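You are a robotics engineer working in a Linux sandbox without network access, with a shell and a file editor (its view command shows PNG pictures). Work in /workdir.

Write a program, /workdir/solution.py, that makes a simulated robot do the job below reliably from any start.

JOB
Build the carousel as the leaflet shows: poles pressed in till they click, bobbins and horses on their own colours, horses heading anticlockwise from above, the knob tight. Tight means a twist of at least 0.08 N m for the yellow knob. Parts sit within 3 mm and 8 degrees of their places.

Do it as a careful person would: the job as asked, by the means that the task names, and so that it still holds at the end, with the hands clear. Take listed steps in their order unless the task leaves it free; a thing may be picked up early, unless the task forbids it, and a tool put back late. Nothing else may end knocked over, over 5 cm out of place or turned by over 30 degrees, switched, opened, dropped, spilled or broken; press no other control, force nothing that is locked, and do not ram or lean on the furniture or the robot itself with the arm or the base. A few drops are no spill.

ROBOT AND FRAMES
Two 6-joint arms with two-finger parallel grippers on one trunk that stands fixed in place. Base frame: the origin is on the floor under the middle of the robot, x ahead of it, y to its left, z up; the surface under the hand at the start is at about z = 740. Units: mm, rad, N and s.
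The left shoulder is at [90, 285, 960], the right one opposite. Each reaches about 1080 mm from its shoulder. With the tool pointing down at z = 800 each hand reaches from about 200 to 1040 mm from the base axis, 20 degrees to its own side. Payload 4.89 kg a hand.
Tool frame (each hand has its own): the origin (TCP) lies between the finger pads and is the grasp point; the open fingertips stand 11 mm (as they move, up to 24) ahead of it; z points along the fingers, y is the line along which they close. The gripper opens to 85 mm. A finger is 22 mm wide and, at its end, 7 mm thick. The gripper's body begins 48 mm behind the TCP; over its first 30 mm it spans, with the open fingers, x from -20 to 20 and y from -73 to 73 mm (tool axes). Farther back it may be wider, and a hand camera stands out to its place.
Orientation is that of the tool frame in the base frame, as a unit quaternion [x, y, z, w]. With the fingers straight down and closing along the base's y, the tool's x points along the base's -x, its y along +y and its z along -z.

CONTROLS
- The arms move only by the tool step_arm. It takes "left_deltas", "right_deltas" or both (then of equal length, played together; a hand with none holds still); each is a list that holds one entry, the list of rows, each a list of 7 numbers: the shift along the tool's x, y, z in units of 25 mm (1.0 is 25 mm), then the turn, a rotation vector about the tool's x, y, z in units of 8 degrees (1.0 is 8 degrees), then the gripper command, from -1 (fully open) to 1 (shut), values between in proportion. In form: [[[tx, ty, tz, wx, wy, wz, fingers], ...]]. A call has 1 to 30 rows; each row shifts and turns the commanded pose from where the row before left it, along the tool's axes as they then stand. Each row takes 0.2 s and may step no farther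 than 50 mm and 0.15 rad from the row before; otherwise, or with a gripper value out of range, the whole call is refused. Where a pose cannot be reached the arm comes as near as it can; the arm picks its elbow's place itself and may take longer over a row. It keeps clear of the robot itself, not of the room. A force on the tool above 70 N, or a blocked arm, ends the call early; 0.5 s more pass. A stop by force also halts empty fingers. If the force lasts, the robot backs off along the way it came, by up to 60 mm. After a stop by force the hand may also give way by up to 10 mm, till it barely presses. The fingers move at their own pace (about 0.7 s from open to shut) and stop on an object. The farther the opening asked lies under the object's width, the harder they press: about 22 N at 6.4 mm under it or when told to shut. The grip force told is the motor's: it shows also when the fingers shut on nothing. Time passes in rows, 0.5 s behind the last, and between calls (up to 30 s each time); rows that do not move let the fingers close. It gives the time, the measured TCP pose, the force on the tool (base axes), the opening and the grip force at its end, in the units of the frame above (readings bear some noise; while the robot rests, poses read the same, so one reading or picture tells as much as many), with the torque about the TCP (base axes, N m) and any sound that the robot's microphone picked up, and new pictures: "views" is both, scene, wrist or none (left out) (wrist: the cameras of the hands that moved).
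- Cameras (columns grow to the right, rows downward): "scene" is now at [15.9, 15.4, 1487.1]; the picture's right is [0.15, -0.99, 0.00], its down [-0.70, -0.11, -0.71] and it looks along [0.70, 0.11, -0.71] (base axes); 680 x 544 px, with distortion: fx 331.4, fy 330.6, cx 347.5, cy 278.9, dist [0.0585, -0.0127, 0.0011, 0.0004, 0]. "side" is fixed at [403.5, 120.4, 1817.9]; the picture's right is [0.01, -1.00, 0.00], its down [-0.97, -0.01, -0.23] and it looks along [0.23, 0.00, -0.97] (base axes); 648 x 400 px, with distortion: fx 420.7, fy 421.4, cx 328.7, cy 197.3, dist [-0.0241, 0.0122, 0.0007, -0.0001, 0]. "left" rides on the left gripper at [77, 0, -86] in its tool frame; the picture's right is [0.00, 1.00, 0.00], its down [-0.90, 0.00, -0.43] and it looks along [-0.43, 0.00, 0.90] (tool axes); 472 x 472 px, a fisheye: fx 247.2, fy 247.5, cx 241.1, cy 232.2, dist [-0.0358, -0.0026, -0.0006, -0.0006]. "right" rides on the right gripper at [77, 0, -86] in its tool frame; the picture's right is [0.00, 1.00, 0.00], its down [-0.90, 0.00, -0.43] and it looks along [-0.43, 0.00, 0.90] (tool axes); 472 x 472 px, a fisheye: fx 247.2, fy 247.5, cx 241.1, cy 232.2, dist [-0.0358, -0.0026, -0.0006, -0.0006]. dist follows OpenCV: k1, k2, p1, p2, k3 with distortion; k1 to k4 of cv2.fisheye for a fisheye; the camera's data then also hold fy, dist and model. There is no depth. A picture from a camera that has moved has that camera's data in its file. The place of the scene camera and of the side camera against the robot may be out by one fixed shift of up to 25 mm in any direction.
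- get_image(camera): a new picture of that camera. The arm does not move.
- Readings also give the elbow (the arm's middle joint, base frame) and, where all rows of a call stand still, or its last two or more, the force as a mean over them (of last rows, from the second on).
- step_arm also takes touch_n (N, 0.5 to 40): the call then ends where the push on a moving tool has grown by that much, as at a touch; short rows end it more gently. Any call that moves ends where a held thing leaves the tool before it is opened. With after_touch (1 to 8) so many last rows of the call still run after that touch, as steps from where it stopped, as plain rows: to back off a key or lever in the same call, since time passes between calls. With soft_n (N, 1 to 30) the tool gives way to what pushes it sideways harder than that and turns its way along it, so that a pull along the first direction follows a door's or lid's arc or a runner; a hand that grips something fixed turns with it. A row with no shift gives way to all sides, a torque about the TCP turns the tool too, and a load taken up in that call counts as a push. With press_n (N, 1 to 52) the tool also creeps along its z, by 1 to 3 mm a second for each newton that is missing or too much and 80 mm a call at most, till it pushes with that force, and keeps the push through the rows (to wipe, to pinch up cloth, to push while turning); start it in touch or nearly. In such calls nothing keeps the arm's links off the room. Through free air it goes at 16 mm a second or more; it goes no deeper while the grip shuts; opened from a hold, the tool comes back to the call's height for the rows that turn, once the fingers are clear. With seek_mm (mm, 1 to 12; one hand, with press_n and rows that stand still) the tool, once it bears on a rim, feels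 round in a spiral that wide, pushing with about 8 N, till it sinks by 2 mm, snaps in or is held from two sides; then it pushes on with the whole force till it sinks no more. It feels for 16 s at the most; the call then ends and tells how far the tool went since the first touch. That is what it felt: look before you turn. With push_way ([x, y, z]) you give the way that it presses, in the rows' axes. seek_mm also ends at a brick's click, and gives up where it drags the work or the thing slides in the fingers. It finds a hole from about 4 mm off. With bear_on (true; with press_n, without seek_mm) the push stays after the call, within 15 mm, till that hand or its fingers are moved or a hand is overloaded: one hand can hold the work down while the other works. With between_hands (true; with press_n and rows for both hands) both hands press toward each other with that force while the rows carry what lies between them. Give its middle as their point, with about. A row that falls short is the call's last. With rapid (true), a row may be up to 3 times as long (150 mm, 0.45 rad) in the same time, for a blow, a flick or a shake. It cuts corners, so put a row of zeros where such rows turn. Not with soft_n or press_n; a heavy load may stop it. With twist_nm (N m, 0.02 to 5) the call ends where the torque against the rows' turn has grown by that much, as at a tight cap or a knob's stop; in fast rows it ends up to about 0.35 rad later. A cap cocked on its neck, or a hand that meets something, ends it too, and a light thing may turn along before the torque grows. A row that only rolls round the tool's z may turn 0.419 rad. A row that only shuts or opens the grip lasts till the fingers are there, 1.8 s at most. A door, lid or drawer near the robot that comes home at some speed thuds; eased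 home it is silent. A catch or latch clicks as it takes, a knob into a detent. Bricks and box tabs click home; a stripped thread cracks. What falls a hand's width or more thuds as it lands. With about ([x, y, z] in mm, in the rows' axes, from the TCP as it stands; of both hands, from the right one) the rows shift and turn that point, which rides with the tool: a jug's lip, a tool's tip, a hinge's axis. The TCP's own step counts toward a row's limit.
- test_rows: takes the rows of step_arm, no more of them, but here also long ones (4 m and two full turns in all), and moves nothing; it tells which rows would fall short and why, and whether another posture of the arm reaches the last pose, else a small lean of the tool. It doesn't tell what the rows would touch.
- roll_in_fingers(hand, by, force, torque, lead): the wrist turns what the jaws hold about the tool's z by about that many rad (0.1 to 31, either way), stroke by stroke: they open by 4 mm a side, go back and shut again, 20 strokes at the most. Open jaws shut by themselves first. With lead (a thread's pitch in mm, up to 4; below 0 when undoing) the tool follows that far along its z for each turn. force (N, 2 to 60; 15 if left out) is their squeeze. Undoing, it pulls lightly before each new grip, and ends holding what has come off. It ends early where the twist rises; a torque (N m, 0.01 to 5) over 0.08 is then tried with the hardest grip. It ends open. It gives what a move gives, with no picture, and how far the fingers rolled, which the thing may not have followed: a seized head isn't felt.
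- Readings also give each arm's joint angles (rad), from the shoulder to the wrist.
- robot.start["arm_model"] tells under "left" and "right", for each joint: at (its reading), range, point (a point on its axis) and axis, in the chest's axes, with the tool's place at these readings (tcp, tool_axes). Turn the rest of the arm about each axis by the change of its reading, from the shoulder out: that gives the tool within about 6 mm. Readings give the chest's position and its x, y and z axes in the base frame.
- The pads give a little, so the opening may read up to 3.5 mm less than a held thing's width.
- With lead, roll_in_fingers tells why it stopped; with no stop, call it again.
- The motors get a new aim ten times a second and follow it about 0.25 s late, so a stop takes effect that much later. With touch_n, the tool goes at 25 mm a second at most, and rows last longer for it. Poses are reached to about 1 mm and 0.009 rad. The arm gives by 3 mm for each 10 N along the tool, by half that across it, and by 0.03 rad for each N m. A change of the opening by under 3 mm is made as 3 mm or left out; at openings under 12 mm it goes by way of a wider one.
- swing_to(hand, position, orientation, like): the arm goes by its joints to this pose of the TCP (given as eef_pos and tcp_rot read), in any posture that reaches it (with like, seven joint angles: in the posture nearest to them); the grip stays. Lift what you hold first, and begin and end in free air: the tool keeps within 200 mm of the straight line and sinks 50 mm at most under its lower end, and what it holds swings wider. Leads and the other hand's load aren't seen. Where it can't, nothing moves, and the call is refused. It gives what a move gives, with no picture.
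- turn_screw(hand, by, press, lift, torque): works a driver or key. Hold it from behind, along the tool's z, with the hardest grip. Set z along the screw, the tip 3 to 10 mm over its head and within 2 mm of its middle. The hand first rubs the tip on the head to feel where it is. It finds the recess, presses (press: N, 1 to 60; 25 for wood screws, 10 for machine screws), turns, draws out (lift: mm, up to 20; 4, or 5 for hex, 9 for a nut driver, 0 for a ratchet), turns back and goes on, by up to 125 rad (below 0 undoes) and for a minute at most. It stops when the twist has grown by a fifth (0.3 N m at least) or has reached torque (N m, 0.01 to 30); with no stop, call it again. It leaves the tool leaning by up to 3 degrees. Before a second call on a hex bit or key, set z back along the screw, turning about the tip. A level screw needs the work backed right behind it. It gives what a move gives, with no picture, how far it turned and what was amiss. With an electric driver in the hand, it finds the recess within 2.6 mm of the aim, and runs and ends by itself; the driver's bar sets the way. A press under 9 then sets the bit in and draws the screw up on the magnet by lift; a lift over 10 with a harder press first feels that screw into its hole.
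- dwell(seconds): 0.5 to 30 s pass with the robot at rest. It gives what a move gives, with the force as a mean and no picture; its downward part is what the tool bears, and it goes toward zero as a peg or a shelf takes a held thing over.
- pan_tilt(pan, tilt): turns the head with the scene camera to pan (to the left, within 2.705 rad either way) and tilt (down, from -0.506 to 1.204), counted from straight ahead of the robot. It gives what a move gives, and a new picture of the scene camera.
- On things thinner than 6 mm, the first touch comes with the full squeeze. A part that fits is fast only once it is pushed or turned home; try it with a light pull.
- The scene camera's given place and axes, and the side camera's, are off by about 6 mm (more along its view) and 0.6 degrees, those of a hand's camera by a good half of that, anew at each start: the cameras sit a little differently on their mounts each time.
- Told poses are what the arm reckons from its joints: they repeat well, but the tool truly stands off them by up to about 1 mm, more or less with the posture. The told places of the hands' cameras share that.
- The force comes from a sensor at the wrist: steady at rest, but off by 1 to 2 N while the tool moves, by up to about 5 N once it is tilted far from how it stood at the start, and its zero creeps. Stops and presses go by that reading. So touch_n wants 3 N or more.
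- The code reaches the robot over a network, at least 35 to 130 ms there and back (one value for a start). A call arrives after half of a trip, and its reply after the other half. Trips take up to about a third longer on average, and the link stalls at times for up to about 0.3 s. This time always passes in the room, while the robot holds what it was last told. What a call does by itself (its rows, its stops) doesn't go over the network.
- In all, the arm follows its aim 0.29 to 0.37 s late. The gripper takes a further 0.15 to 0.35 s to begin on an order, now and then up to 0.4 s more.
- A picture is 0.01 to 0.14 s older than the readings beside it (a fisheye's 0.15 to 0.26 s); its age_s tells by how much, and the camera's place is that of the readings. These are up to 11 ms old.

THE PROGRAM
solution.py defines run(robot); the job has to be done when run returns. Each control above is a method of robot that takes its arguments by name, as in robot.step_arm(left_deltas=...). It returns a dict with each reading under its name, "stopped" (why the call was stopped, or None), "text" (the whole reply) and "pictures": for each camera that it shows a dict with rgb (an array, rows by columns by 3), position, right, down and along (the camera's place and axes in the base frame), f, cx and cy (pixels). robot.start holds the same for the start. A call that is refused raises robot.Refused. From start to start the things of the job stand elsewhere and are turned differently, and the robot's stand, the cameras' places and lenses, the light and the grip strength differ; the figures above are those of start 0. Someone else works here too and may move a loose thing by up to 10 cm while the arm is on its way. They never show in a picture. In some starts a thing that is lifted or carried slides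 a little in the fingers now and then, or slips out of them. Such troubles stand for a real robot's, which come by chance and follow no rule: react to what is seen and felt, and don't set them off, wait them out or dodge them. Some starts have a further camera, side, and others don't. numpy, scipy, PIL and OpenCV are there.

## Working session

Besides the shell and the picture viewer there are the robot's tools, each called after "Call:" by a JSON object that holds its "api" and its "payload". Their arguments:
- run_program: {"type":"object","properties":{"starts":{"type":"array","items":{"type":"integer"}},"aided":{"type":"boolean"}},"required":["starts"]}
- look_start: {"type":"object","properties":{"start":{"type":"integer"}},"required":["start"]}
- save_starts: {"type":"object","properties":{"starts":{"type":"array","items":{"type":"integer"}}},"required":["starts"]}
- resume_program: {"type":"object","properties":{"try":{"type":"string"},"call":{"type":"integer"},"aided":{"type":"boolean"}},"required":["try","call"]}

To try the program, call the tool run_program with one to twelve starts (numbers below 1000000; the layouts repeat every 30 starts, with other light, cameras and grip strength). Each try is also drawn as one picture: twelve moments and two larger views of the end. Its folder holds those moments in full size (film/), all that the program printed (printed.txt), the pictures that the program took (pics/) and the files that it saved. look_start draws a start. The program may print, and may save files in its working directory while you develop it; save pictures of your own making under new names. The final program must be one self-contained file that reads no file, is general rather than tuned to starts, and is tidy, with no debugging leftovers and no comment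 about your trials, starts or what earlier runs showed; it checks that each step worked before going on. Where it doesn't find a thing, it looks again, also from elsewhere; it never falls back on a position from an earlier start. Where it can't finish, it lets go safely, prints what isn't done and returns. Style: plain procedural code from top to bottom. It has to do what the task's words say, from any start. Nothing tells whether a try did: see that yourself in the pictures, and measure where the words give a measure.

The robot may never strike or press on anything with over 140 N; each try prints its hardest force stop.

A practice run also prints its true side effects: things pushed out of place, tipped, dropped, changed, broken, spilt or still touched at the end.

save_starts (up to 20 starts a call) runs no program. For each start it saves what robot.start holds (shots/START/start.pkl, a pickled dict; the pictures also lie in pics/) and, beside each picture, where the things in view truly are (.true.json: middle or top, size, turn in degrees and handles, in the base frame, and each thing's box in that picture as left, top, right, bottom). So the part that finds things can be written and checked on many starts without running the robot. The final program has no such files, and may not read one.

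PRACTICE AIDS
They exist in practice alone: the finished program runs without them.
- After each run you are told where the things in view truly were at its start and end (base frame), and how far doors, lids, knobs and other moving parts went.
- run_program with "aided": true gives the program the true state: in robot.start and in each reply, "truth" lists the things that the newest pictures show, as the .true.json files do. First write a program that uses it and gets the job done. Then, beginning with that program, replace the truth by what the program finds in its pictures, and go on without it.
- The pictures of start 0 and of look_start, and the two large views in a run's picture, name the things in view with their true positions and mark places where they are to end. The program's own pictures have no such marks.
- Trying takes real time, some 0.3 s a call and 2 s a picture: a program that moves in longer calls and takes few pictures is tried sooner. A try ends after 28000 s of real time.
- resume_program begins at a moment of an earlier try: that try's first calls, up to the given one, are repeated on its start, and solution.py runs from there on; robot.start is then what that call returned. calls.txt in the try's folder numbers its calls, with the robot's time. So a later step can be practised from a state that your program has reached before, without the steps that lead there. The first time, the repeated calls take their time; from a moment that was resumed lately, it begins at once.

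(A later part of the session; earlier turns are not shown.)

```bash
    """The tool pose that holds a part at a height over its seat, and the part's mouth in the tool frame."""
    pose = shift(*offset, height) @ seat_of(thing)[0] @ turn(0, 0, angle)
    return pose @ thing["hold"], apply(inv(thing["hold"]), mouth(thing))


def entrance(thing):
    """The top of the shaft or hole that takes a part."""
    seat, entry = seat_of(thing)
    return apply(raised(seat, entry), mouth(thing))


def height_left(thing):
    return thing["pose"][2, 3] - seat_of(thing)[0][2, 3]


def take_bearings(thing, pictures):
    """Measures a held part and, as exactly as possible, the place where it goes on."""
    check_hold(thing, pictures[-1])
    measure_carousel(pictures)
    fit(carousel(), pictures, [0.6, 0.6, 0.4, 0, 0, 0], focus=entrance(thing))


def feel_down(thing, angle, height):
    """Lowers a part to a height over its seat. Where it catches, it is shifted the way that it is pushed,
    or else to the next spot of a spiral. Returns whether it got there."""
    hand, entry = thing["hand"], seat_of(thing)[1]
    settle(hand, *aim(thing, angle, entry + 3))
    hanging, offset = feel(hand), np.zeros(2)
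    for attempt in range(1, 13):
        slowly = height_left(thing) - max(entry - 20, height)
        through = slowly < 1 or lower(hand, slowly, 0.8, 4)
        if through and height_left(thing) > height + 1.5:
            lower(hand, height_left(thing) - height, 5, 8)
        if height_left(thing) < height + 2:
            return True
        entered = height_left(thing) < entry - 5
        play(hand, [raised(tool_pose(hand), -1.2)])
        push = (feel(hand) - hanging)[:2]
        rise(hand, 4, 2)
        spiral = np.array([np.cos(2.4 * attempt), np.sin(2.4 * attempt)]) * np.sqrt(attempt)
        offset = offset + 0.8 * push / norm(push) if norm(push) > 1.2 else spiral * (0.5 if entered else 1.2)
        settle(hand, *aim(thing, angle, height_left(thing), offset))
    return False


def heard_click():
    return any(line.startswith("heard") and ("snap" in line or "click" in line)
               for line in STATE["readings"]["text"].splitlines())


def press(hand, depth):
    """Pushes down against the arm's spring and eases off again. Returns whether something clicked."""
    lower(hand, depth, 0.6, 30)
    clicked = heard_click()
    force = feel(hand)[2]
    clicked |= heard_click()
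    rise(hand, max(0.25 * force, 1), 2)
    return clicked or heard_click()


def start_thread(hand):
    """Turns the knob as far as the wrist goes, pressing lightly, and tries with a pull whether it holds."""
    tool, hanging = tool_pose(hand), feel(hand)[2]
    angles = np.arange(8, 160 - posture(hand, tool)["roll"], 11)
    play(hand, [tool @ turn(*tool[2, :3] * -angle) for angle in angles], press_n=4, twist_nm=KNOB_TWIST)
    height = tool_pose(hand)[2, 3]
    rise(hand, 4 + 0.3 * max(0, feel(hand)[2] - hanging), 0.7)
    if feel(hand)[2] > hanging - 3 or tool_pose(hand)[2, 3] > height + 2:
        return False
    play(hand, [raised(tool_pose(hand), -2.5)])
    return True


def mount(thing):
    """Carries a held part to its shaft or hole, lowers it and lets go."""
    hand, kind = thing["hand"], thing["kind"]
    placing = choose_placing(thing, hand, thing["hold"], thing["width"])
    if placing:
        pictures = [go_and_look(hand, aim(thing, placing[1], hover_height(thing) + 10)[0], entrance(thing))]
        take_bearings(thing, pictures)
        placing = choose_placing(thing, hand, thing["hold"], thing["width"])
    if not placing:
        set_down(thing)
        raise Setback(f"the {thing['name']} needs another grip")
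    _, angle, left = placing
    travel(hand, aim(thing, angle, hover_height(thing))[0])
    take_bearings(thing, pictures + [look(hand)])
    height = 9 if kind == "knob" else max(left, 5)
    arrived = feel_down(thing, angle, height) or height_left(thing) < seat_of(thing)[1] - 50
    if not arrived or kind == "knob" and not start_thread(hand):
        rise(hand, hover_height(thing) - height_left(thing), 4)
        if kind != "pole":
            set_down(thing)
        raise Setback(f"the {thing['name']} did not go on")
    if kind == "pole":
        lower(hand, 10, 0.8, 3.5)
        thing["fast"] = press(hand, 9)
    elif kind != "knob" and not left:
        lower(hand, 7, 0.8, 3.5)
    if kind == "knob":
        thing["state"] = "mounted"
        tighten(thing)
    else:
        release(thing, "mounted", seat_of(thing)[0] @ turn(0, 0, angle), hover_height(thing) - height_left(thing) + 15)


# ---------------------------------------------------------------- making a part fast and checking it

def tighten(knob):
    """Screws the knob down with the hand that is around it, till it resists with the twist wanted."""
    hand, stopped = knob["hand"], None
    for _ in range(6):
        stopped = stopped or command("roll_in_fingers", hand=hand, by=31, force=20, torque=KNOB_TWIST,
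                                     lead=THREAD_PITCH)["stopped"]
    knob["fast"] = "torque asked for" in (stopped or "")
    release(knob, "mounted", seat_of(knob)[0], 45)


def reach_for(thing, opening, height):
    """Brings an empty hand over a mounted part, ready to come down on it from this height."""
    grip = choose_grip(thing, False)
    if grip is None:
        raise Setback(f"neither hand can get at the {thing['name']}")
    hand = grip["hand"]
    take_over(hand)
    travel(hand, raised(seat_of(thing)[0] @ grip["hold"], max(height, hover_height(thing))))
    set_fingers(hand, opening)
    measure_carousel([look(hand)])
    return hand, grip["hold"]


def inspect(thing):
    """Measures a mounted part. Returns by how many degrees it is turned from its place."""
    hand, seat = thing["hand"], seat_of(thing)[0]
    picture = look(hand)
    measure_carousel([picture])
    assumed = thing["pose"]
    share = fit([thing], [picture], [0.5, 0.5, 2, 0.3, 0.3, 5 * (thing["kind"] == "horse")], assumed)
    measured, thing["pose"] = thing["pose"], assumed
    if share < 0.4 or abs(measured[2, 3] - seat[2, 3]) > 6:
        thing["state"] = "unseen"
        raise Setback(f"the {thing['name']} is not in its place")
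    return wrap(heading(measured) - heading(assumed))


def install(thing):
    """Brings a part, from whatever state it is in, into its place."""
    if thing["state"] == "loose":
        grip = choose_grip(thing, True)
        if grip is None:
            shift_aside(thing)
            grip = choose_grip(thing, True)
        if grip is None:
            raise Setback(f"neither hand can put the {thing['name']} on")
        pick(thing, grip)
    if thing["state"] == "held":
        mount(thing)
    inspect(thing)
    thing["done"] = True


# ---------------------------------------------------------------- the job

def persist(step, *arguments):
    """Runs a step; after a setback it looks for what went missing and runs the step again."""
    for tries_left in reversed(range(8)):
        try:
            for thing in THINGS:
                if thing["state"] == "unseen" and company(thing)[0] is thing:
                    find_again(thing)
            return step(*arguments)
        except Setback as setback:
            if not tries_left:
                raise
            print(f"Trying again: {setback}.")


def run(robot):
    STATE.update(robot=robot, readings=robot.start, tint={}, opening={hand: 85 for hand in SIDE},
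                 mount={camera: np.eye(4) for camera in ("scene", *SIDE)})
    list_things()
    survey()
    for hand in reversed(SIDE):
        persist(calibrate_closely, hand)
    build()


def build():
    for kind in ORDER:
        for thing in [t for t in THINGS if t["kind"] == kind and "done" not in t]:
            persist(install, thing)
    for hand in SIDE:
        persist(park, hand)
E
python3 - <<'E'
s=open('/workdir/src/2_vision.py').read()
s=s.replace('''            thing["pose"] = thing["pose"] @ twist([x, y, 0, 0, 0, angle])''','''            carry_along(company(thing), thing["pose"] @ twist([x, y, 0, 0, 0, angle]))''')
open('/workdir/src/2_vision.py','w').write(s)
s=open('/workdir/dev/hooks.py').read()
s=s.replace("""r and (r[0], 'tilt %.0f' % (180 - lean(t['pose'] @ r[1])), r[1][:3, 3], 'roll %.0f' % posture(r[0], t['pose'] @ r[1])['roll'])""","""a, r and (r['hand'], 'tilt %.0f' % (180 - lean(r['hold'])), 'gap', r['gap'], 'merit %.1f' % r['merit'], 'roll %.0f' % posture(r['hand'], r['pose'] @ r['hold'])['roll'])""")
s=s.replace("if k not in ('robot', 'readings')","if k not in ('robot', 'readings', 'overview')")
s=s.replace("def print(*a): log('PRINT', *a); _print(*a)","def print(*a): log('PRINT', *a)")
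s=s.replace("""    finally:
        log('END""","""    except Exception:
        log('CRASH', traceback.format_exc()); _print('CRASH', traceback.format_exc()[-150:])
    finally:
        log('END""")
s=s.replace("log('   fit', t['name']","log('   fit' + ('F' if 'focus' in k else ''), t['name']")
open('/workdir/dev/hooks.py','w').write(s)
E
rm dev/extra.py; ./mk.sh dev
```

```text
(no output)
```

```bash
cd /workdir && ls && cat mk.sh && wc -l src/* dev/* && cat src/1_base.py
```

```text
__pycache__
cal7.pkl
cols.py
crop.py
dev
dims.py
dims2.py
dims3.py
dims4.py
geo.py
he.py
heldstat.py
inst.pkl
lg.sh
mk.sh
mos.py
off.py
pics
runs
shots
solution.py
src
src_v1
start0
summ.py
t1.py
t2.py
v.png
v2.png
#!/bin/bash
# mk.sh [final | dev [run call]]
cd /workdir
cat src/[1-9]_*.py > solution.py
if [ "$1" != final ]; then
  if [ -n "$2" ]; then echo "RESUME=('$2',$3)" >> solution.py; else echo "RESUME=None" >> solution.py; fi
  cat dev/hooks.py >> solution.py
  [ -f dev/extra.py ] && cat dev/extra.py >> solution.py
fi
python3 -m py_compile solution.py
  292 src/1_base.py
  379 src/2_vision.py
  250 src/3_motion.py
  582 src/4_skills.py
   11 dev/draw.py
   22 dev/e1.py
   36 dev/e2.py
    9 dev/e3.py
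   83 dev/hooks.py
   30 dev/x0.py
   49 dev/x1.py
 1743 total
"""Builds the toy carousel: turntable, column, poles, bobbins, horses, canopy, knob.

Every thing on the table, and the hand itself, is modelled as a few convex solids. The same models
serve to find the things in pictures, to measure their places and to keep the arms clear of them.
Lengths are in mm; a pose is a 4 x 4 matrix in the base frame unless its name says otherwise.
"""
import functools
import itertools

import cv2
import numpy as np
from numpy.linalg import inv, norm
from scipy.ndimage import gaussian_filter1d
from scipy.spatial import ConvexHull
from scipy.spatial.transform import Rotation

TABLE = 740.0
SIDE = {"left": 1, "right": -1}
BOBBIN_HEIGHT = {"red": 20.0, "green": 25.5, "orange": 31.0, "purple": 36.5, "yellow": 42.0}
SOCKET_CIRCLE = 70.0
SOCKET_TOP = 26.0
POLE_LENGTH = 122.0
POLE_SEAT = 12.0
BELLY = 13.0
AXLE_TOP = 225.5
SEAT = {"turntable": 19.5, "column": 55.5, "canopy": 160.0, "knob": 212.0}     # heights on the axle
THREAD_PITCH = 1.25
KNOB_TWIST = 0.15
CAMERA = (77, 0, -86)
ORDER = ("turntable", "column", "pole", "bobbin", "horse", "canopy", "knob")
SMALL = ("column", "pole", "bobbin", "horse", "knob")

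# Range of hue (degrees) and least saturation, in a picture balanced on the grey table.
HUES = {"red": (-20, 12, 0.28), "orange": (12, 35, 0.40), "wood": (24, 52, 0.22),
        "yellow": (40, 72, 0.33), "green": (92, 148, 0.22), "teal": (160, 194, 0.25),
        "blue": (205, 242, 0.28), "purple": (248, 300, 0.22)}
ALIKE = {"orange": ("wood",), "yellow": ("wood",), "wood": ("orange", "yellow")}

THINGS = []     # all that is known to stand on the table, sit on the carousel or lie in a hand
STATE = {}      # the robot, its last readings, what each hand was last told, the cameras' corrections


class Setback(Exception):
    """A step did not work; the text says what was seen or felt."""


# ---------------------------------------------------------------- poses

def shift(x, y, z):
    pose = np.eye(4)
    pose[:3, 3] = x, y, z
    return pose


def turn(x, y, z):
    """A turn by a rotation vector in degrees."""
    pose = np.eye(4)
    pose[:3, :3] = cv2.Rodrigues(np.radians([x, y, z]))[0]
    return pose


def twist(six):
    return shift(*six[:3]) @ turn(*six[3:])


def apply(pose, points):
    return np.asarray(points, float) @ pose[:3, :3].T + pose[:3, 3]


def raised(pose, height):
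    return shift(0, 0, height) @ pose


def turn_vector(pose):
    return np.degrees(Rotation.from_matrix(pose[:3, :3]).as_rotvec())


def heading(pose):
    return np.degrees(np.arctan2(pose[1, 0], pose[0, 0]))


def lean(pose):
    return np.degrees(np.arccos(np.clip(pose[2, 2], -1, 1)))


def upright(pose):
    return shift(*pose[:3, 3]) @ turn(0, 0, heading(pose))


def apart(a, b):
    """The level distance between two poses."""
    return norm(a[:2, 3] - b[:2, 3])


def wrap(degrees):
    return (degrees + 180) % 360 - 180


# ---------------------------------------------------------------- models

def solid(colour, corners, spacing=2.5):
    """A convex piece. Each edge sample holds its place, its direction and its two faces' normals."""
    corners = np.array(corners, float)
    hull = ConvexHull(corners)
    normals = hull.equations[:, :3]
    edges = []
    for face, others in enumerate(hull.neighbors):
        for k, other in enumerate(others):
            if face < other and normals[face] @ normals[other] < 0.99995:
                a, b = corners[np.delete(hull.simplices[face], k)]
                count = max(1, round(norm(b - a) / spacing))
                edges += [[a + (b - a) * (i + 0.5) / count, (b - a) / norm(b - a), normals[face], normals[other]]
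                          for i in range(count)]
    faces = corners[hull.simplices]
    areas = norm(np.cross(faces[:, 1] - faces[:, 0], faces[:, 2] - faces[:, 0]), axis=1) / 2
    chance = np.random.default_rng(0)
    drawn = faces[chance.choice(len(faces), int(areas.sum() / spacing ** 2 / 5), p=areas / areas.sum())]
    skin = np.einsum("nk,nkj->nj", chance.dirichlet([1, 1, 1], len(drawn)), drawn)
    centre = corners.mean(0)
    return {"colour": colour, "corners": corners, "planes": np.unique(hull.equations.round(5), axis=0),
            "edges": np.array(edges), "skin": skin, "centre": centre,
            "radius": norm(corners - centre, axis=1).max()}


def circle(radius, z, x=0.0, y=0.0, count=24):
    angles = np.arange(count) * 2 * np.pi / count
    return np.c_[x + radius * np.cos(angles), y + radius * np.sin(angles), np.full(count, z)]


def turned(colour, profile, x=0.0, y=0.0):
    """A round solid from (radius, height) pairs."""
    count = 72 if profile[0][0] > 50 else 24
    return solid(colour, np.vstack([circle(r, z, x, y, count) for r, z in profile]))


def slab(colour, outline, thickness, spacing=2.5):
    """A flat solid from an outline of (x, z) pairs."""
    return solid(colour, [(x, s * thickness / 2, z) for x, z in outline for s in (-1, 1)], spacing)


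def hole(radius, z, x=0.0, y=0.0, facing=1):
    """Edge samples for the rim of a hole."""
    inward = -circle(1, 0)
    up = np.array([0, 0, facing])
    return np.stack([circle(radius, z, x, y), np.cross(inward, up), up + 0.01 * inward, 0.01 * inward - up], 1)


def outside(piece, points):
    """How far points lie outside a solid (never more than the true distance)."""
    return (points @ piece["planes"][:, :3].T + piece["planes"][:, 3]).max(-1)


def shape(solids, holes=()):
    edges = list(holes)
    for piece in solids:
        keep = np.ones(len(piece["edges"]), bool)
        for other in solids:
            if other is not piece and other["colour"] == piece["colour"]:
                keep &= outside(other, piece["edges"][:, 0]) > 0.1
        edges.append(piece["edges"][keep])
    cloud = np.vstack([part for s in solids for part in (s["corners"], s["edges"][:, 0], s["skin"])])
    cloud = cloud[np.unique((cloud / 4).round(), axis=0, return_index=True)[1]]
    return {"solids": solids, "edges": np.vstack(edges), "cloud": cloud,
            "corners": np.vstack([s["corners"] for s in solids]), "middle": (cloud.min(0) + cloud.max(0)) / 2}


def socket_place(index):
    return turn(0, 0, 72 * index) @ shift(SOCKET_CIRCLE, 0, 0)


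def turntable_shape(colours=()):
    solids = [turned("wood", [(97.8, 0), (97.8, 12)]), turned("wood", [(18.8, 12), (18.8, 36)])]
    holes = [hole(6.5, 36)]
    for index, colour in enumerate(colours):
        x, y = socket_place(index)[:2, 3]
        solids.append(turned(colour, [(13, 12), (13, SOCKET_TOP)], x, y))
        holes.append(hole(6.7, SOCKET_TOP, x, y))
    return shape(solids, holes)


def tube_shape(colour, radius, height):
    profile = [(radius - 0.9, 0), (radius, 0.9), (radius, height - 0.7), (radius - 0.7, height)]
    return shape([turned(colour, profile)], [hole(6.6, height), hole(6.6, 0, facing=-1)])


def horse_shape(colour):
    """The bore is the z axis and the horse heads along x."""
    return shape([slab(colour, [(-26, 14), (25.5, 14), (26.5, 22), (25, 36), (-20, 36), (-26, 31)], 20),
                  slab(colour, [(14.5, 14), (16, 0), (24, 0), (25.5, 14)], 20),
                  slab(colour, [(-14.5, 14), (-18, 0), (-26.5, 0), (-26, 14)], 20),
                  slab(colour, [(12.5, 36), (16, 52), (19, 57), (22, 58), (27.5, 47), (26, 36)], 17),
                  slab(colour, [(22, 55), (26, 56.5), (38.5, 47), (36, 42), (26, 45.5)], 17),
                  slab("white", [(-26, 33), (-31.5, 30), (-33.5, 14), (-26, 21)], 5.5)], [hole(6.8, 36)])


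def canopy_shape():
    solids = [turned("white", [(17, 29), (17, 52)])]
    rings = [circle(r, z, count=72) for r, z in ((97.9, 0), (97.9, 7), (16, 30))]
    for stripe in range(12):
        sector = np.arange(6 * stripe, 6 * stripe + 7) % 72
        corners = np.vstack([ring[sector] for ring in rings] + [[0, 0, 0], [0, 0, 30]])
        solids.append(solid("white" if stripe % 2 else "red", corners, 4))
    return shape(solids, [hole(6.4, 52)])


def new_thing(kind, colour, model):
    """A thing is "unseen", "loose", "held" or "mounted"."""
    name = f"{colour} {kind}" if kind in ("bobbin", "horse") else kind
    thing = {"kind": kind, "colour": colour, "name": name, "shape": model, "pose": np.eye(4), "state": "unseen"}
    THINGS.append(thing)
    return thing


def list_things():
    """Large things come first, so that they are known when the small ones are looked for."""
    THINGS.clear()
    new_thing("foot", "blue", shape([turned("blue", [(85, 0), (85, 15.5), (82.5, 18)]),
                                     turned("white", [(22, 18), (22, 20)]),
                                     turned("wood", [(6, 20), (6, 211), (4.5, 213.5)]),
                                     turned("steel", [(3.8, 213.5), (3.8, AXLE_TOP)])]))
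    new_thing("canopy", "red", canopy_shape())
    new_thing("turntable", "wood", turntable_shape())
    new_thing("leaflet", "white", shape([slab("white", [(0, 0), (150, 261), (152, 260), (2, 0)], 426, 8)]))
    new_thing("rack", "wood", shape([slab("wood", [(-95, 0), (95, 0), (95, 4), (-95, 4)], 60),
                                     slab("wood", [(-95, 4), (95, 4), (95, 30), (-95, 30)], 40)]))
    new_thing("column", "teal", tube_shape("teal", 18, 104))
    for colour in BOBBIN_HEIGHT:
        new_thing("horse", colour, horse_shape(colour))
    new_thing("knob", "yellow", shape([turned("yellow", [(12.5, 0), (14.9, 2.4), (14.9, 19), (5.8, 30)])],
                                      [hole(4.3, 0, facing=-1)]))
    for colour, height in BOBBIN_HEIGHT.items():
        new_thing("bobbin", colour, tube_shape(colour, 11, height))
    for slot in range(5):
        pole = new_thing("pole", "white", shape([turned("white", [(5.9, 0), (5.9, POLE_LENGTH)])]))
        pole.update(slot=slot, socket=slot, pose=shift(38 * (slot - 2), 0, 4))


def the(name):
    return next(thing for thing in THINGS if thing["name"] == name)


def standing(but=()):
    """The things whose places are known and that no hand holds."""
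    return [t for t in THINGS if t["state"] in ("loose", "mounted") and not any(t is b for b in but)]


def middle(thing):
    return apply(thing["pose"], thing["shape"]["middle"])


def carousel():
    """The foot and all on it; the turntable comes first once it hides the foot."""
    return sorted([the("foot")] + [t for t in THINGS if t["state"] == "mounted"], key=lambda t: t["kind"] != "turntable")


def company(thing):
    """The thing that shows best where this one is, followed by all that moves together with it."""
    if thing["kind"] == "rack" or "slot" in thing:
        return [the("rack")] + [t for t in THINGS if "slot" in t]
    return carousel() if thing["kind"] == "foot" or thing["state"] == "mounted" else [thing]


def carry_along(things, pose):
    """Gives the first thing a new pose and moves the others with it."""
    change = pose @ inv(things[0]["pose"])
    for thing in things:
        thing["pose"] = change @ thing["pose"]


def fingertip(opening):
    """How far the fingertips stand ahead of the TCP."""
    return np.sqrt(57.15 ** 2 - (opening / 2 - 4.9) ** 2) - 32.7


@functools.lru_cache(None)
def hand_shape(opening):
    """The gripper with its camera, in the tool frame."""
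    pad, tip = opening / 2, fingertip(opening)
    knuckle_y, knuckle_z = np.interp(opening, [0, 42, 85], [54.5, 59, 62]), np.interp(opening, [0, 85], [-60, -84])
    finger = [(11, [(pad, tip), (pad + 7, tip), (pad + 14.5, tip - 7), (pad + 14.5, tip - 40), (pad, tip - 40)]),
              (13.5, [(pad + 1, tip - 38), (pad + 14, tip - 38), (pad + 28, tip - 44), (pad + 31, tip - 50),
                      (knuckle_y + 6, knuckle_z + 2), (knuckle_y + 5, knuckle_z - 5), (35, -92)]),
              (19.5, [(pad + 1, tip - 39), (pad + 14, tip - 40), (pad + 14, tip - 48), (19, -88), (7, -84)])]
    solids = [solid("black", [(x, side * y, z) for y, z in outline for x in (-half, half)], 6)
              for half, outline in finger for side in (-1, 1)]
    palm = [(15, 27, -48), (20, 42, -78), (30, 38, -100)]
    solids.append(solid("black", [(a * x, b * y, z) for x, y, z in palm for a in (-1, 1) for b in (-1, 1)], 6))
    solids.append(solid("black", np.vstack([circle(39.5, z, count=12) for z in (-98, -200)]), 20))
    solids.append(slab("black", [(-56, -82), (-20, -82), (-20, -122), (-56, -122)], 36, 20))
    camera = [slab("black", [(63, -93), (89, -82), (101, -105), (76, -117)], 28, 20),
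              slab("black", [(35, -112), (70, -100), (76, -114), (35, -130)], 20, 20)]
    return {"solids": solids, "camera": camera}
```

```bash
cd /workdir && cat src/2_vision.py
```

```text
# ---------------------------------------------------------------- pictures

def eye(picture):
    """The camera's pose: the told one with the correction found for its mount."""
    return picture["told"] @ STATE["mount"][picture["camera"]]


def project(picture, points):
    local = apply(inv(eye(picture)), points)
    x, y, z = local[..., 0], local[..., 1], local[..., 2]
    k = picture["dist"]
    if picture["model"] == "fisheye":
        r = np.hypot(x, y) + 1e-9
        angle = np.minimum(np.arctan2(r, z), 1.5)
        scale = angle * np.polyval([k[3], k[2], k[1], k[0], 1], angle ** 2) / r
        u, v = x * scale, y * scale
    else:
        depth = np.maximum(z, np.hypot(x, y) / 1.6 + 1e-9)
        x, y = x / depth, y / depth
        r2 = x * x + y * y
        scale = np.polyval([k[4], k[1], k[0], 1], r2)
        u = x * scale + 2 * k[2] * x * y + k[3] * (r2 + 2 * x * x)
        v = y * scale + k[2] * (r2 + 2 * y * y) + 2 * k[3] * x * y
    return np.stack([picture["f"] * u + picture["cx"], picture["fy"] * v + picture["cy"]], -1)


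def sample(image, pixels):
    """An image's values at a two-dimensional array of pixel places; zero beyond its border."""
    pixels = pixels.astype(np.float32)
    return cv2.remap(image.astype(np.float32, copy=False), pixels[..., 0], pixels[..., 1], cv2.INTER_LINEAR)


def paint(mask, pixels):
    cv2.fillConvexPoly(mask, cv2.convexHull((pixels * 16).round().astype(np.int32)), 1, shift=4)


def outline_points(piece):
    return np.vstack([piece["corners"], piece["edges"][::1 + len(piece["edges"]) // 80, 0]])


def grown(mask, pixels):
    return cv2.dilate(mask.astype(np.uint8), np.ones((2 * pixels + 1, 2 * pixels + 1), np.uint8)) > 0


def table_grid(height, step=4):
    x, y = np.mgrid[260:1160:step, -780:780:step]
    return np.stack([x, y, np.full(x.shape, TABLE + height)], -1)


def prepare(camera, raw, blockers):
    """Adds to a picture its camera's pose, the pixels not covered by the hand, and balanced colours."""
    picture = dict(raw, camera=camera, blockers=blockers, told=np.eye(4), silhouettes={})
    axes = np.array([raw["right"], raw["down"], raw["along"]]).T
    picture["told"][:3] = np.c_[Rotation.from_matrix(axes).as_matrix(), raw["position"]]
    rgb = raw["rgb"].astype(np.float32)
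    rows, columns = np.indices(rgb.shape[:2])
    covered = np.ones(rgb.shape[:2], np.uint8)
    covered[1:-1, 1:-1] = 0
    if raw["model"] == "fisheye":
        covered[np.hypot(columns - raw["cx"], rows - raw["cy"]) > 0.98 * raw["f"]] = 1
    picture["lens"] = ~grown(covered, 2)
    for blocker in blockers[:1]:
        for piece in blocker["shape"]["solids"]:
            paint(covered, project(picture, apply(blocker["pose"], outline_points(piece))))
    picture["open"] = ~grown(covered, 2)
    smooth = cv2.GaussianBlur(rgb, (0, 0), 0.7) + 1
    spots = project(picture, table_grid(0, 12)[16:56, 28:-28])
    seen = sample(smooth, spots)[sample(picture["open"], spots) > 0.99]
    tints = seen / seen.mean(1, keepdims=True)
    if camera not in STATE["tint"]:
        tint = np.median(tints, 0)
        for window in (0.1, 0.04):
            tint = np.median(tints[abs(tints - tint).max(1) < window], 0)
        STATE["tint"][camera] = tint
    grey = seen[abs(tints - STATE["tint"][camera]).max(1, initial=0) < 0.05]
    level = np.median(grey) if len(grey) > 30 else np.median(smooth[picture["open"]])
    picture["hsv"] = cv2.cvtColor(smooth / STATE["tint"][camera] / np.float32(level), cv2.COLOR_RGB2HSV)
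    picture["contrast"] = rgb - 0.35 * rgb.mean(2, keepdims=True)
    return picture


def coloured(picture, colour):
    hue, saturation, value = cv2.split(picture["hsv"])
    if colour == "white":
        return (saturation < 0.16) & (value > 1.12)
    if colour == "grey":
        return (saturation < 0.07) & (value > 0.62)
    low, high, least = HUES[colour]
    return ((hue - low) % 360 < high - low) & (saturation > least) & (saturation * value > 0.09)


def hidden(points, viewpoint, things, margin=-0.3):
    """Which points have one of the things, grown by the margin, between them and the viewpoint."""
    result = np.zeros(len(points), bool)
    for thing in things:
        back = inv(thing["pose"])
        start, ends = apply(back, viewpoint), apply(back, points)
        rays = ends - start
        for piece in thing["shape"]["solids"]:
            along = np.clip(rays @ (piece["centre"] - start) / (rays ** 2).sum(1), 0, 1)
            near = norm(start + along[:, None] * rays - piece["centre"], axis=1) < piece["radius"] + margin + 2
            if near.any():
                normals, offsets = piece["planes"][:, :3], piece["planes"][:, 3] - margin
                a, b = normals @ start + offsets, ends[near] @ normals.T + offsets
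                crossing = a / np.where(a == b, 1e-9, a - b)
                enter = np.where(a > 0, np.where(b > 0, 2, crossing), 0).max(1)
                leave = np.where((a <= 0) & (b > 0), crossing, 1).min(1)
                result[near] |= enter < leave
    return result


# ---------------------------------------------------------------- finding things by their colour

def silhouette(picture, thing, colours=None):
    """The pixels that a thing covers with its pieces of these colours, or with all."""
    key = (id(thing["shape"]), thing["pose"].tobytes(), eye(picture).tobytes(), colours)
    if key not in picture["silhouettes"]:
        drawn = np.zeros(picture["open"].shape, np.uint8)
        for piece in thing["shape"]["solids"]:
            if colours is None or piece["colour"] in colours:
                paint(drawn, project(picture, apply(thing["pose"], outline_points(piece))))
        picture["silhouettes"][key] = np.flatnonzero(drawn)
    return picture["silhouettes"][key]


def colour_views(thing, pictures):
    """For each picture: the pixels of the thing's colour that no other thing accounts for, and the pixels
    in which the thing would show."""
    alike = (thing["colour"],) + ALIKE.get(thing["colour"], ())
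    views = []
    for picture in pictures:
        covered, taken = np.zeros((2, *picture["open"].shape), bool)
        for other in standing() + picture["blockers"][1:]:
            if other["shape"] is not thing["shape"]:
                covered.flat[silhouette(picture, other)] = other["kind"] != "foot"
                taken.flat[silhouette(picture, other, None if other["kind"] == "leaflet" else alike)] = True
        mask = coloured(picture, thing["colour"]) & picture["open"] & ~grown(taken, 2)
        views.append((picture, mask, picture["open"] & ~grown(covered | taken, 2) | mask))
    return views


def overlap(thing, pose, views):
    """How well the thing at this pose covers the pixels of its colour there, from 0 to 1."""
    pieces = [outline_points(s) for s in thing["shape"]["solids"] if s["colour"] == thing["colour"]]
    points, cuts = apply(pose, np.vstack(pieces)), np.cumsum([len(p) for p in pieces])[:-1]
    both, either = 0, 25
    for picture, mask, usable in views:
        pixels = project(picture, points)
        border = 4 + 0.15 * np.ptp(pixels, axis=0).min()
        low = np.maximum(pixels.min(0) - border, 0).astype(int)
        high = np.minimum(pixels.max(0) + border + 1, mask.shape[::-1]).astype(int)
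        if (high > low).all():
            window = np.s_[low[1]:high[1], low[0]:high[0]]
            drawn = np.zeros(mask[window].shape, np.uint8)
            for part in np.split(pixels - low, cuts):
                paint(drawn, part)
            both += np.count_nonzero(drawn & mask[window])
            either += np.count_nonzero(drawn & usable[window] | mask[window])
    return both / either


def slide_to_best(thing, pose, views, steps):
    """Shifts and turns a pose on the table for as long as the overlap grows."""
    best = overlap(thing, pose, views)
    degrees_per_mm = 115 / np.ptp(thing["shape"]["corners"], axis=0).max()
    for step in steps:
        for _ in range(12):
            before = best
            for x, y, angle in np.vstack([np.eye(3), -np.eye(3)]) * step:
                pivot = shift(*apply(pose, thing["shape"]["middle"]))
                trial = pivot @ shift(x, y, 0) @ turn(0, 0, angle * degrees_per_mm) @ inv(pivot) @ pose
                score = overlap(thing, trial, views)
                if score > best + 1e-3:
                    best, pose = score, trial
            if best == before:
                break
    return best, pose


def mosaic(views, height):
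    """The share of the views in which each spot of a level plane shows the colour."""
    grid = table_grid(height)
    hits, seen = 0, 0
    for picture, mask, usable in views:
        spots = project(picture, grid)
        hits, seen = hits + sample(mask, spots), seen + sample(usable, spots)
    return hits / (seen + 0.3)


def find_table(pictures):
    """Marks the spots of the grid that belong to the grey table, not to its neighbours."""
    grey = mosaic([(p, coloured(p, "grey") & p["open"], p["open"]) for p in pictures], 0) > 0.45
    grey = cv2.morphologyEx(grey.astype(np.uint8), cv2.MORPH_OPEN, np.ones((7, 7), np.uint8))
    _, labels, stats, _ = cv2.connectedComponentsWithStats(grey)
    large = [i for i in range(1, len(stats)) if stats[i, cv2.CC_STAT_AREA] > 0.2 * stats[1:, cv2.CC_STAT_AREA].max()]
    STATE["table"] = np.zeros_like(grey)
    paint(STATE["table"], np.argwhere(np.isin(labels, large))[:, ::-1])


def floor_at(spot, thing):
    """The height of what a thing rests on at a spot: the table, the foot or the turntable."""
    plates = [(the("foot"), 85, 18), (the("turntable"), 98, 12)] if thing["kind"] in SMALL else []
    return max([TABLE] + [plate["pose"][2, 3] + height for plate, radius, height in plates
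                          if plate["state"] in ("loose", "mounted") and apart(plate["pose"], shift(*spot)) < radius])


def resting(thing, attitude, spot):
    """The pose of a thing that rests in this attitude with its middle over the spot."""
    centre = apply(attitude, thing["shape"]["middle"])
    bottom = apply(attitude, thing["shape"]["corners"])[:, 2].min()
    return shift(spot[0] - centre[0], spot[1] - centre[1], floor_at(spot, thing) - bottom) @ attitude


def attitudes(thing):
    """The ways in which a thing may rest, as far as they look different: a list of the upright ones,
    then a list for each side on which it may lie."""
    kind = thing["kind"]
    angles = {"horse": range(0, 360, 20), "rack": range(-90, 90, 10), "canopy": range(0, 60, 12),
              "leaflet": range(-40, 41, 10)}.get(kind, [0])
    sides = {"horse": [(90, 0, 0), (-90, 0, 0)]}.get(kind, [(0, 90, 0)] if kind in SMALL else [])
    round_about = range(0, 360 if kind in ("horse", "knob") else 180, 10 if kind == "pole" else 20)
    return [[turn(0, 0, angle) for angle in angles]] + [[turn(0, 0, angle) @ turn(*side) for angle in round_about]
                                                        for side in sides]


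def search(thing, pictures, ways):
    """The best overlap and its pose for a thing anywhere on the table, in one of these attitudes."""
    views = colour_views(thing, pictures)
    size = np.ptp(apply(ways[0], thing["shape"]["corners"]), axis=0)
    height = 15 if thing["kind"] == "foot" else size[2] / 2
    heat = cv2.GaussianBlur(mosaic(views, height), (0, 0), np.sqrt(size[0] * size[1]) / 14) * STATE["table"]
    grid, least = table_grid(height), 0.3 * heat.max()
    found = [(0.0, thing["pose"])]
    for _ in range(4):
        if heat.max() <= max(least, 0.02):
            break
        spot = grid[np.unravel_index(heat.argmax(), heat.shape)]
        heat[norm(grid - spot, axis=2) < 15 + size[:2].max() / 2] = 0
        starts = [raised(resting(thing, way, spot), SEAT[thing["kind"]] if thing["state"] == "mounted" else 0)
                  for way in ways]
        starts.sort(key=lambda pose: -overlap(thing, pose, views))
        steps = [step for step in (32, 16, 8, 4, 2, 1) if step <= max(4, size[:2].max() / 10)][:4]
        found += [slide_to_best(thing, pose, views, steps) for pose in starts[:1 + len(starts) // 6]]
    return max(found, key=lambda entry: entry[0])


def read_sockets(pictures):
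    """Finds how the turntable is turned and, the first time, in which order its sockets are coloured."""
    turntable = the("turntable")
    centre = shift(*turntable["pose"][:3, 3])
    band = apply(centre, np.stack([circle(SOCKET_CIRCLE + r, SOCKET_TOP - 3, count=360) for r in range(-10, 11, 2)]))
    shares = dict.fromkeys(BOBBIN_HEIGHT, 0)
    for picture, colour in itertools.product(pictures, shares):
        hue, saturation, _ = cv2.split(picture["hsv"])
        mask = coloured(picture, colour) & picture["open"] & ((abs(hue - 37) > 8) | (saturation > 0.68))
        shares[colour] += gaussian_filter1d(sample(mask, project(picture, band)).mean(0), 7, mode="wrap")

    def match(order):
        return sum(np.roll(shares[colour], -72 * index) for index, colour in enumerate(order))

    if "sockets" not in turntable:
        order = max(itertools.permutations(shares), key=lambda order: match(order).max())
        turntable.update(sockets=order, shape=turntable_shape(order))
    carry_along(company(turntable), centre @ turn(0, 0, match(turntable["sockets"]).argmax()))


# ---------------------------------------------------------------- measuring things by their edges

def edge_profiles(things, picture, span, focus=None):
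    """For the visible edge points, or those near a focus: place, pixels across the edge per mm, whether
    it is a contour, and the picture's edge strength at each half pixel across it."""
    viewpoint = eye(picture)[:3, 3]
    chosen = []
    for thing in things:
        edges = thing["shape"]["edges"] @ thing["pose"][:3, :3].T
        edges[:, 0] += thing["pose"][:3, 3]
        if focus is not None:
            edges = edges[norm(edges[:, 0] - focus, axis=1) < 22]
        facing = np.einsum("nkj,nj->nk", edges[:, 2:], viewpoint - edges[:, 0]) > 0
        sharp = (edges[:, 2] * edges[:, 3]).sum(1) < 0.3
        contour = facing[:, 0] != facing[:, 1]
        chosen.append((edges[contour | sharp & facing.all(1)], contour[contour | sharp & facing.all(1)]))
    edges, contour = (np.concatenate(column) for column in zip(*chosen))
    points = edges[:, 0]
    if len(points) < 6:
        return None
    pixels = project(picture, points)
    blockers = [b for b in picture["blockers"] if b["shape"] is not things[0]["shape"]]
    keep = sample(picture["lens"], pixels[None])[0] > 0.99
    keep[keep] = ~hidden(points[keep], viewpoint, blockers, 1.5)
    keep[keep] = ~hidden(points[keep], viewpoint, standing(things) + things)
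    if keep.sum() < 6:
        return None
    edges, contour, points, pixels = edges[keep], contour[keep], points[keep], pixels[keep]
    slope = np.stack([project(picture, points + 0.1 * axis) - pixels for axis in np.eye(3)], -1) / 0.1
    along = np.einsum("nij,nj->ni", slope, edges[:, 1])
    along /= norm(along, axis=1, keepdims=True) + 1e-9
    across = along[:, ::-1] * [1, -1]
    across *= np.where(np.einsum("ni,nij,nj->n", across, slope, edges[:, 2] + edges[:, 3]) < 0, -1, 1)[:, None]
    line = pixels[:, None] + across[:, None] * np.arange(-2 * span, 2 * span + 1)[:, None] / 2
    profile = sum(sample(picture["contrast"], line + along[:, None] * side) for side in (-1, 0, 1)) / 3
    strength = 2 * norm(gaussian_filter1d(profile, 1.2, axis=1, order=1, mode="nearest"), axis=2)
    return points, np.einsum("ni,nij->nj", across, slope), contour, strength


def nearest_edges(strength, window):
    """The offset in pixels of the best edge near each profile's middle, and the weight it deserves."""
    offsets = (np.arange(1, strength.shape[1] - 1) - strength.shape[1] // 2) / 2
    before, here, after = strength[:, :-2], strength[:, 1:-1], strength[:, 2:]
    merit = np.where((here > before) & (here >= after), here, 0) * np.exp(-0.5 * (offsets / window) ** 2)
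    rows, best = np.arange(len(strength)), merit.argmax(1)
    a, b, c = before[rows, best], here[rows, best], after[rows, best]
    offset = offsets[best] + np.clip(0.25 * (c - a) / np.maximum(2 * b - a - c, 1e-6), -0.25, 0.25)
    return offset, b ** 2 / (b ** 2 + 5 ** 2) / (1 + (offset / (0.6 * window)) ** 2) ** 2


def twist_slopes(points, slopes, frame):
    """Pixels across each edge for a shift (mm) and a turn (degrees) in the axes of a frame."""
    arms, local = apply(inv(frame), points), slopes @ frame[:3, :3]
    return np.c_[local, np.radians(np.cross(arms, local))]


def fit(things, pictures, spread, frame=None, focus=None):
    """Moves things as one body till their edges lie on those in the pictures. spread holds the expected
    errors along and about the frame's axes. Returns the share of the edges that were found."""
    frame = shift(*middle(things[0])) if frame is None else frame
    spread = np.array(spread, float) + 1e-4
    poses = [thing["pose"] for thing in things]
    chance = np.random.default_rng(0)
    six, share = np.zeros(6), 0.0
    for window in (None, 2.0, 1.4, 1.2):
        seen = [edge_profiles(things, picture, 5 if window else 24, focus) for picture in pictures]
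        if all(entry is None for entry in seen):
            return 0.0
        points, slopes, contour, strength = (np.concatenate(c) for c in zip(*[e for e in seen if e is not None]))
        slopes = twist_slopes(points, slopes, frame @ shift(*six[:3]))
        if window is None:
            few = chance.permutation(len(points))[:400]
            merit = strength[few] ** 2 / (strength[few] ** 2 + 8 ** 2)
            for scale in (1.3, 0.5, 0.2):
                trials = np.vstack([six, six + chance.normal(size=(1500, 6)) * spread * scale])
                cells = np.clip((2 * slopes[few] @ trials.T + 48.5).astype(int), 0, 96)
                scores = np.take_along_axis(gaussian_filter1d(merit, 0.5 + scale, axis=1), cells, 1).mean(0)
                six = trials[(scores - 0.004 * ((trials / spread) ** 2).sum(1)).argmax()]
        else:
            offset, weight = nearest_edges(strength, window)
            share = np.mean(weight > 0.15)
            weight *= min(1, 40 * len(pictures) / len(weight)) / 0.3 ** 2
            terms, prior = np.c_[slopes, contour], np.r_[spread, 0.7] ** -2
            six = six + np.linalg.solve(terms.T * weight @ terms + np.diag(prior),
                                        terms.T @ (weight * offset) - prior * np.r_[six, 0])[:6]
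        for thing, pose in zip(things, poses):
            thing["pose"] = frame @ twist(six) @ inv(frame) @ pose
    return share


def calibrate(camera, pictures, things):
    """Finds how a hand's camera sits on its mount, from pictures of the same things from several sides."""
    prior = np.r_[[4, 4, 6, 0.5, 0.5, 0.5, 0.3], [5, 5, 3] * len(things)] ** -2.0
    total = np.zeros(len(prior))
    for window in (5.0, 4.0, 3.0, 2.5, 2.0, 1.5, 1.2, 1.2):
        matrix, vector = np.diag(prior), -prior * total
        for picture, (index, thing) in itertools.product(pictures, enumerate(things)):
            seen = edge_profiles([thing], picture, 10)
            if seen is not None:
                points, slopes, contour, strength = seen
                offset, weight = nearest_edges(strength, window)
                weight *= min(1, 60 / len(weight)) * np.mean(weight > 0.15) ** 2 / 0.3 ** 2
                terms = np.zeros((len(points), len(prior)))
                terms[:, :7] = np.c_[-twist_slopes(points, slopes, eye(picture)), contour]
                terms[:, 7 + 3 * index:10 + 3 * index] = twist_slopes(points, slopes, thing["pose"])[:, [0, 1, 5]]
                matrix, vector = matrix + terms.T * weight @ terms, vector + terms.T @ (weight * offset)
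        change = np.linalg.solve(matrix, vector)
        total += change
        STATE["mount"][camera] = STATE["mount"][camera] @ twist(change[:6])
        for thing, (x, y, angle) in zip(things, change[7:].reshape(-1, 3)):
            carry_along(company(thing), thing["pose"] @ twist([x, y, 0, 0, 0, angle]))
```

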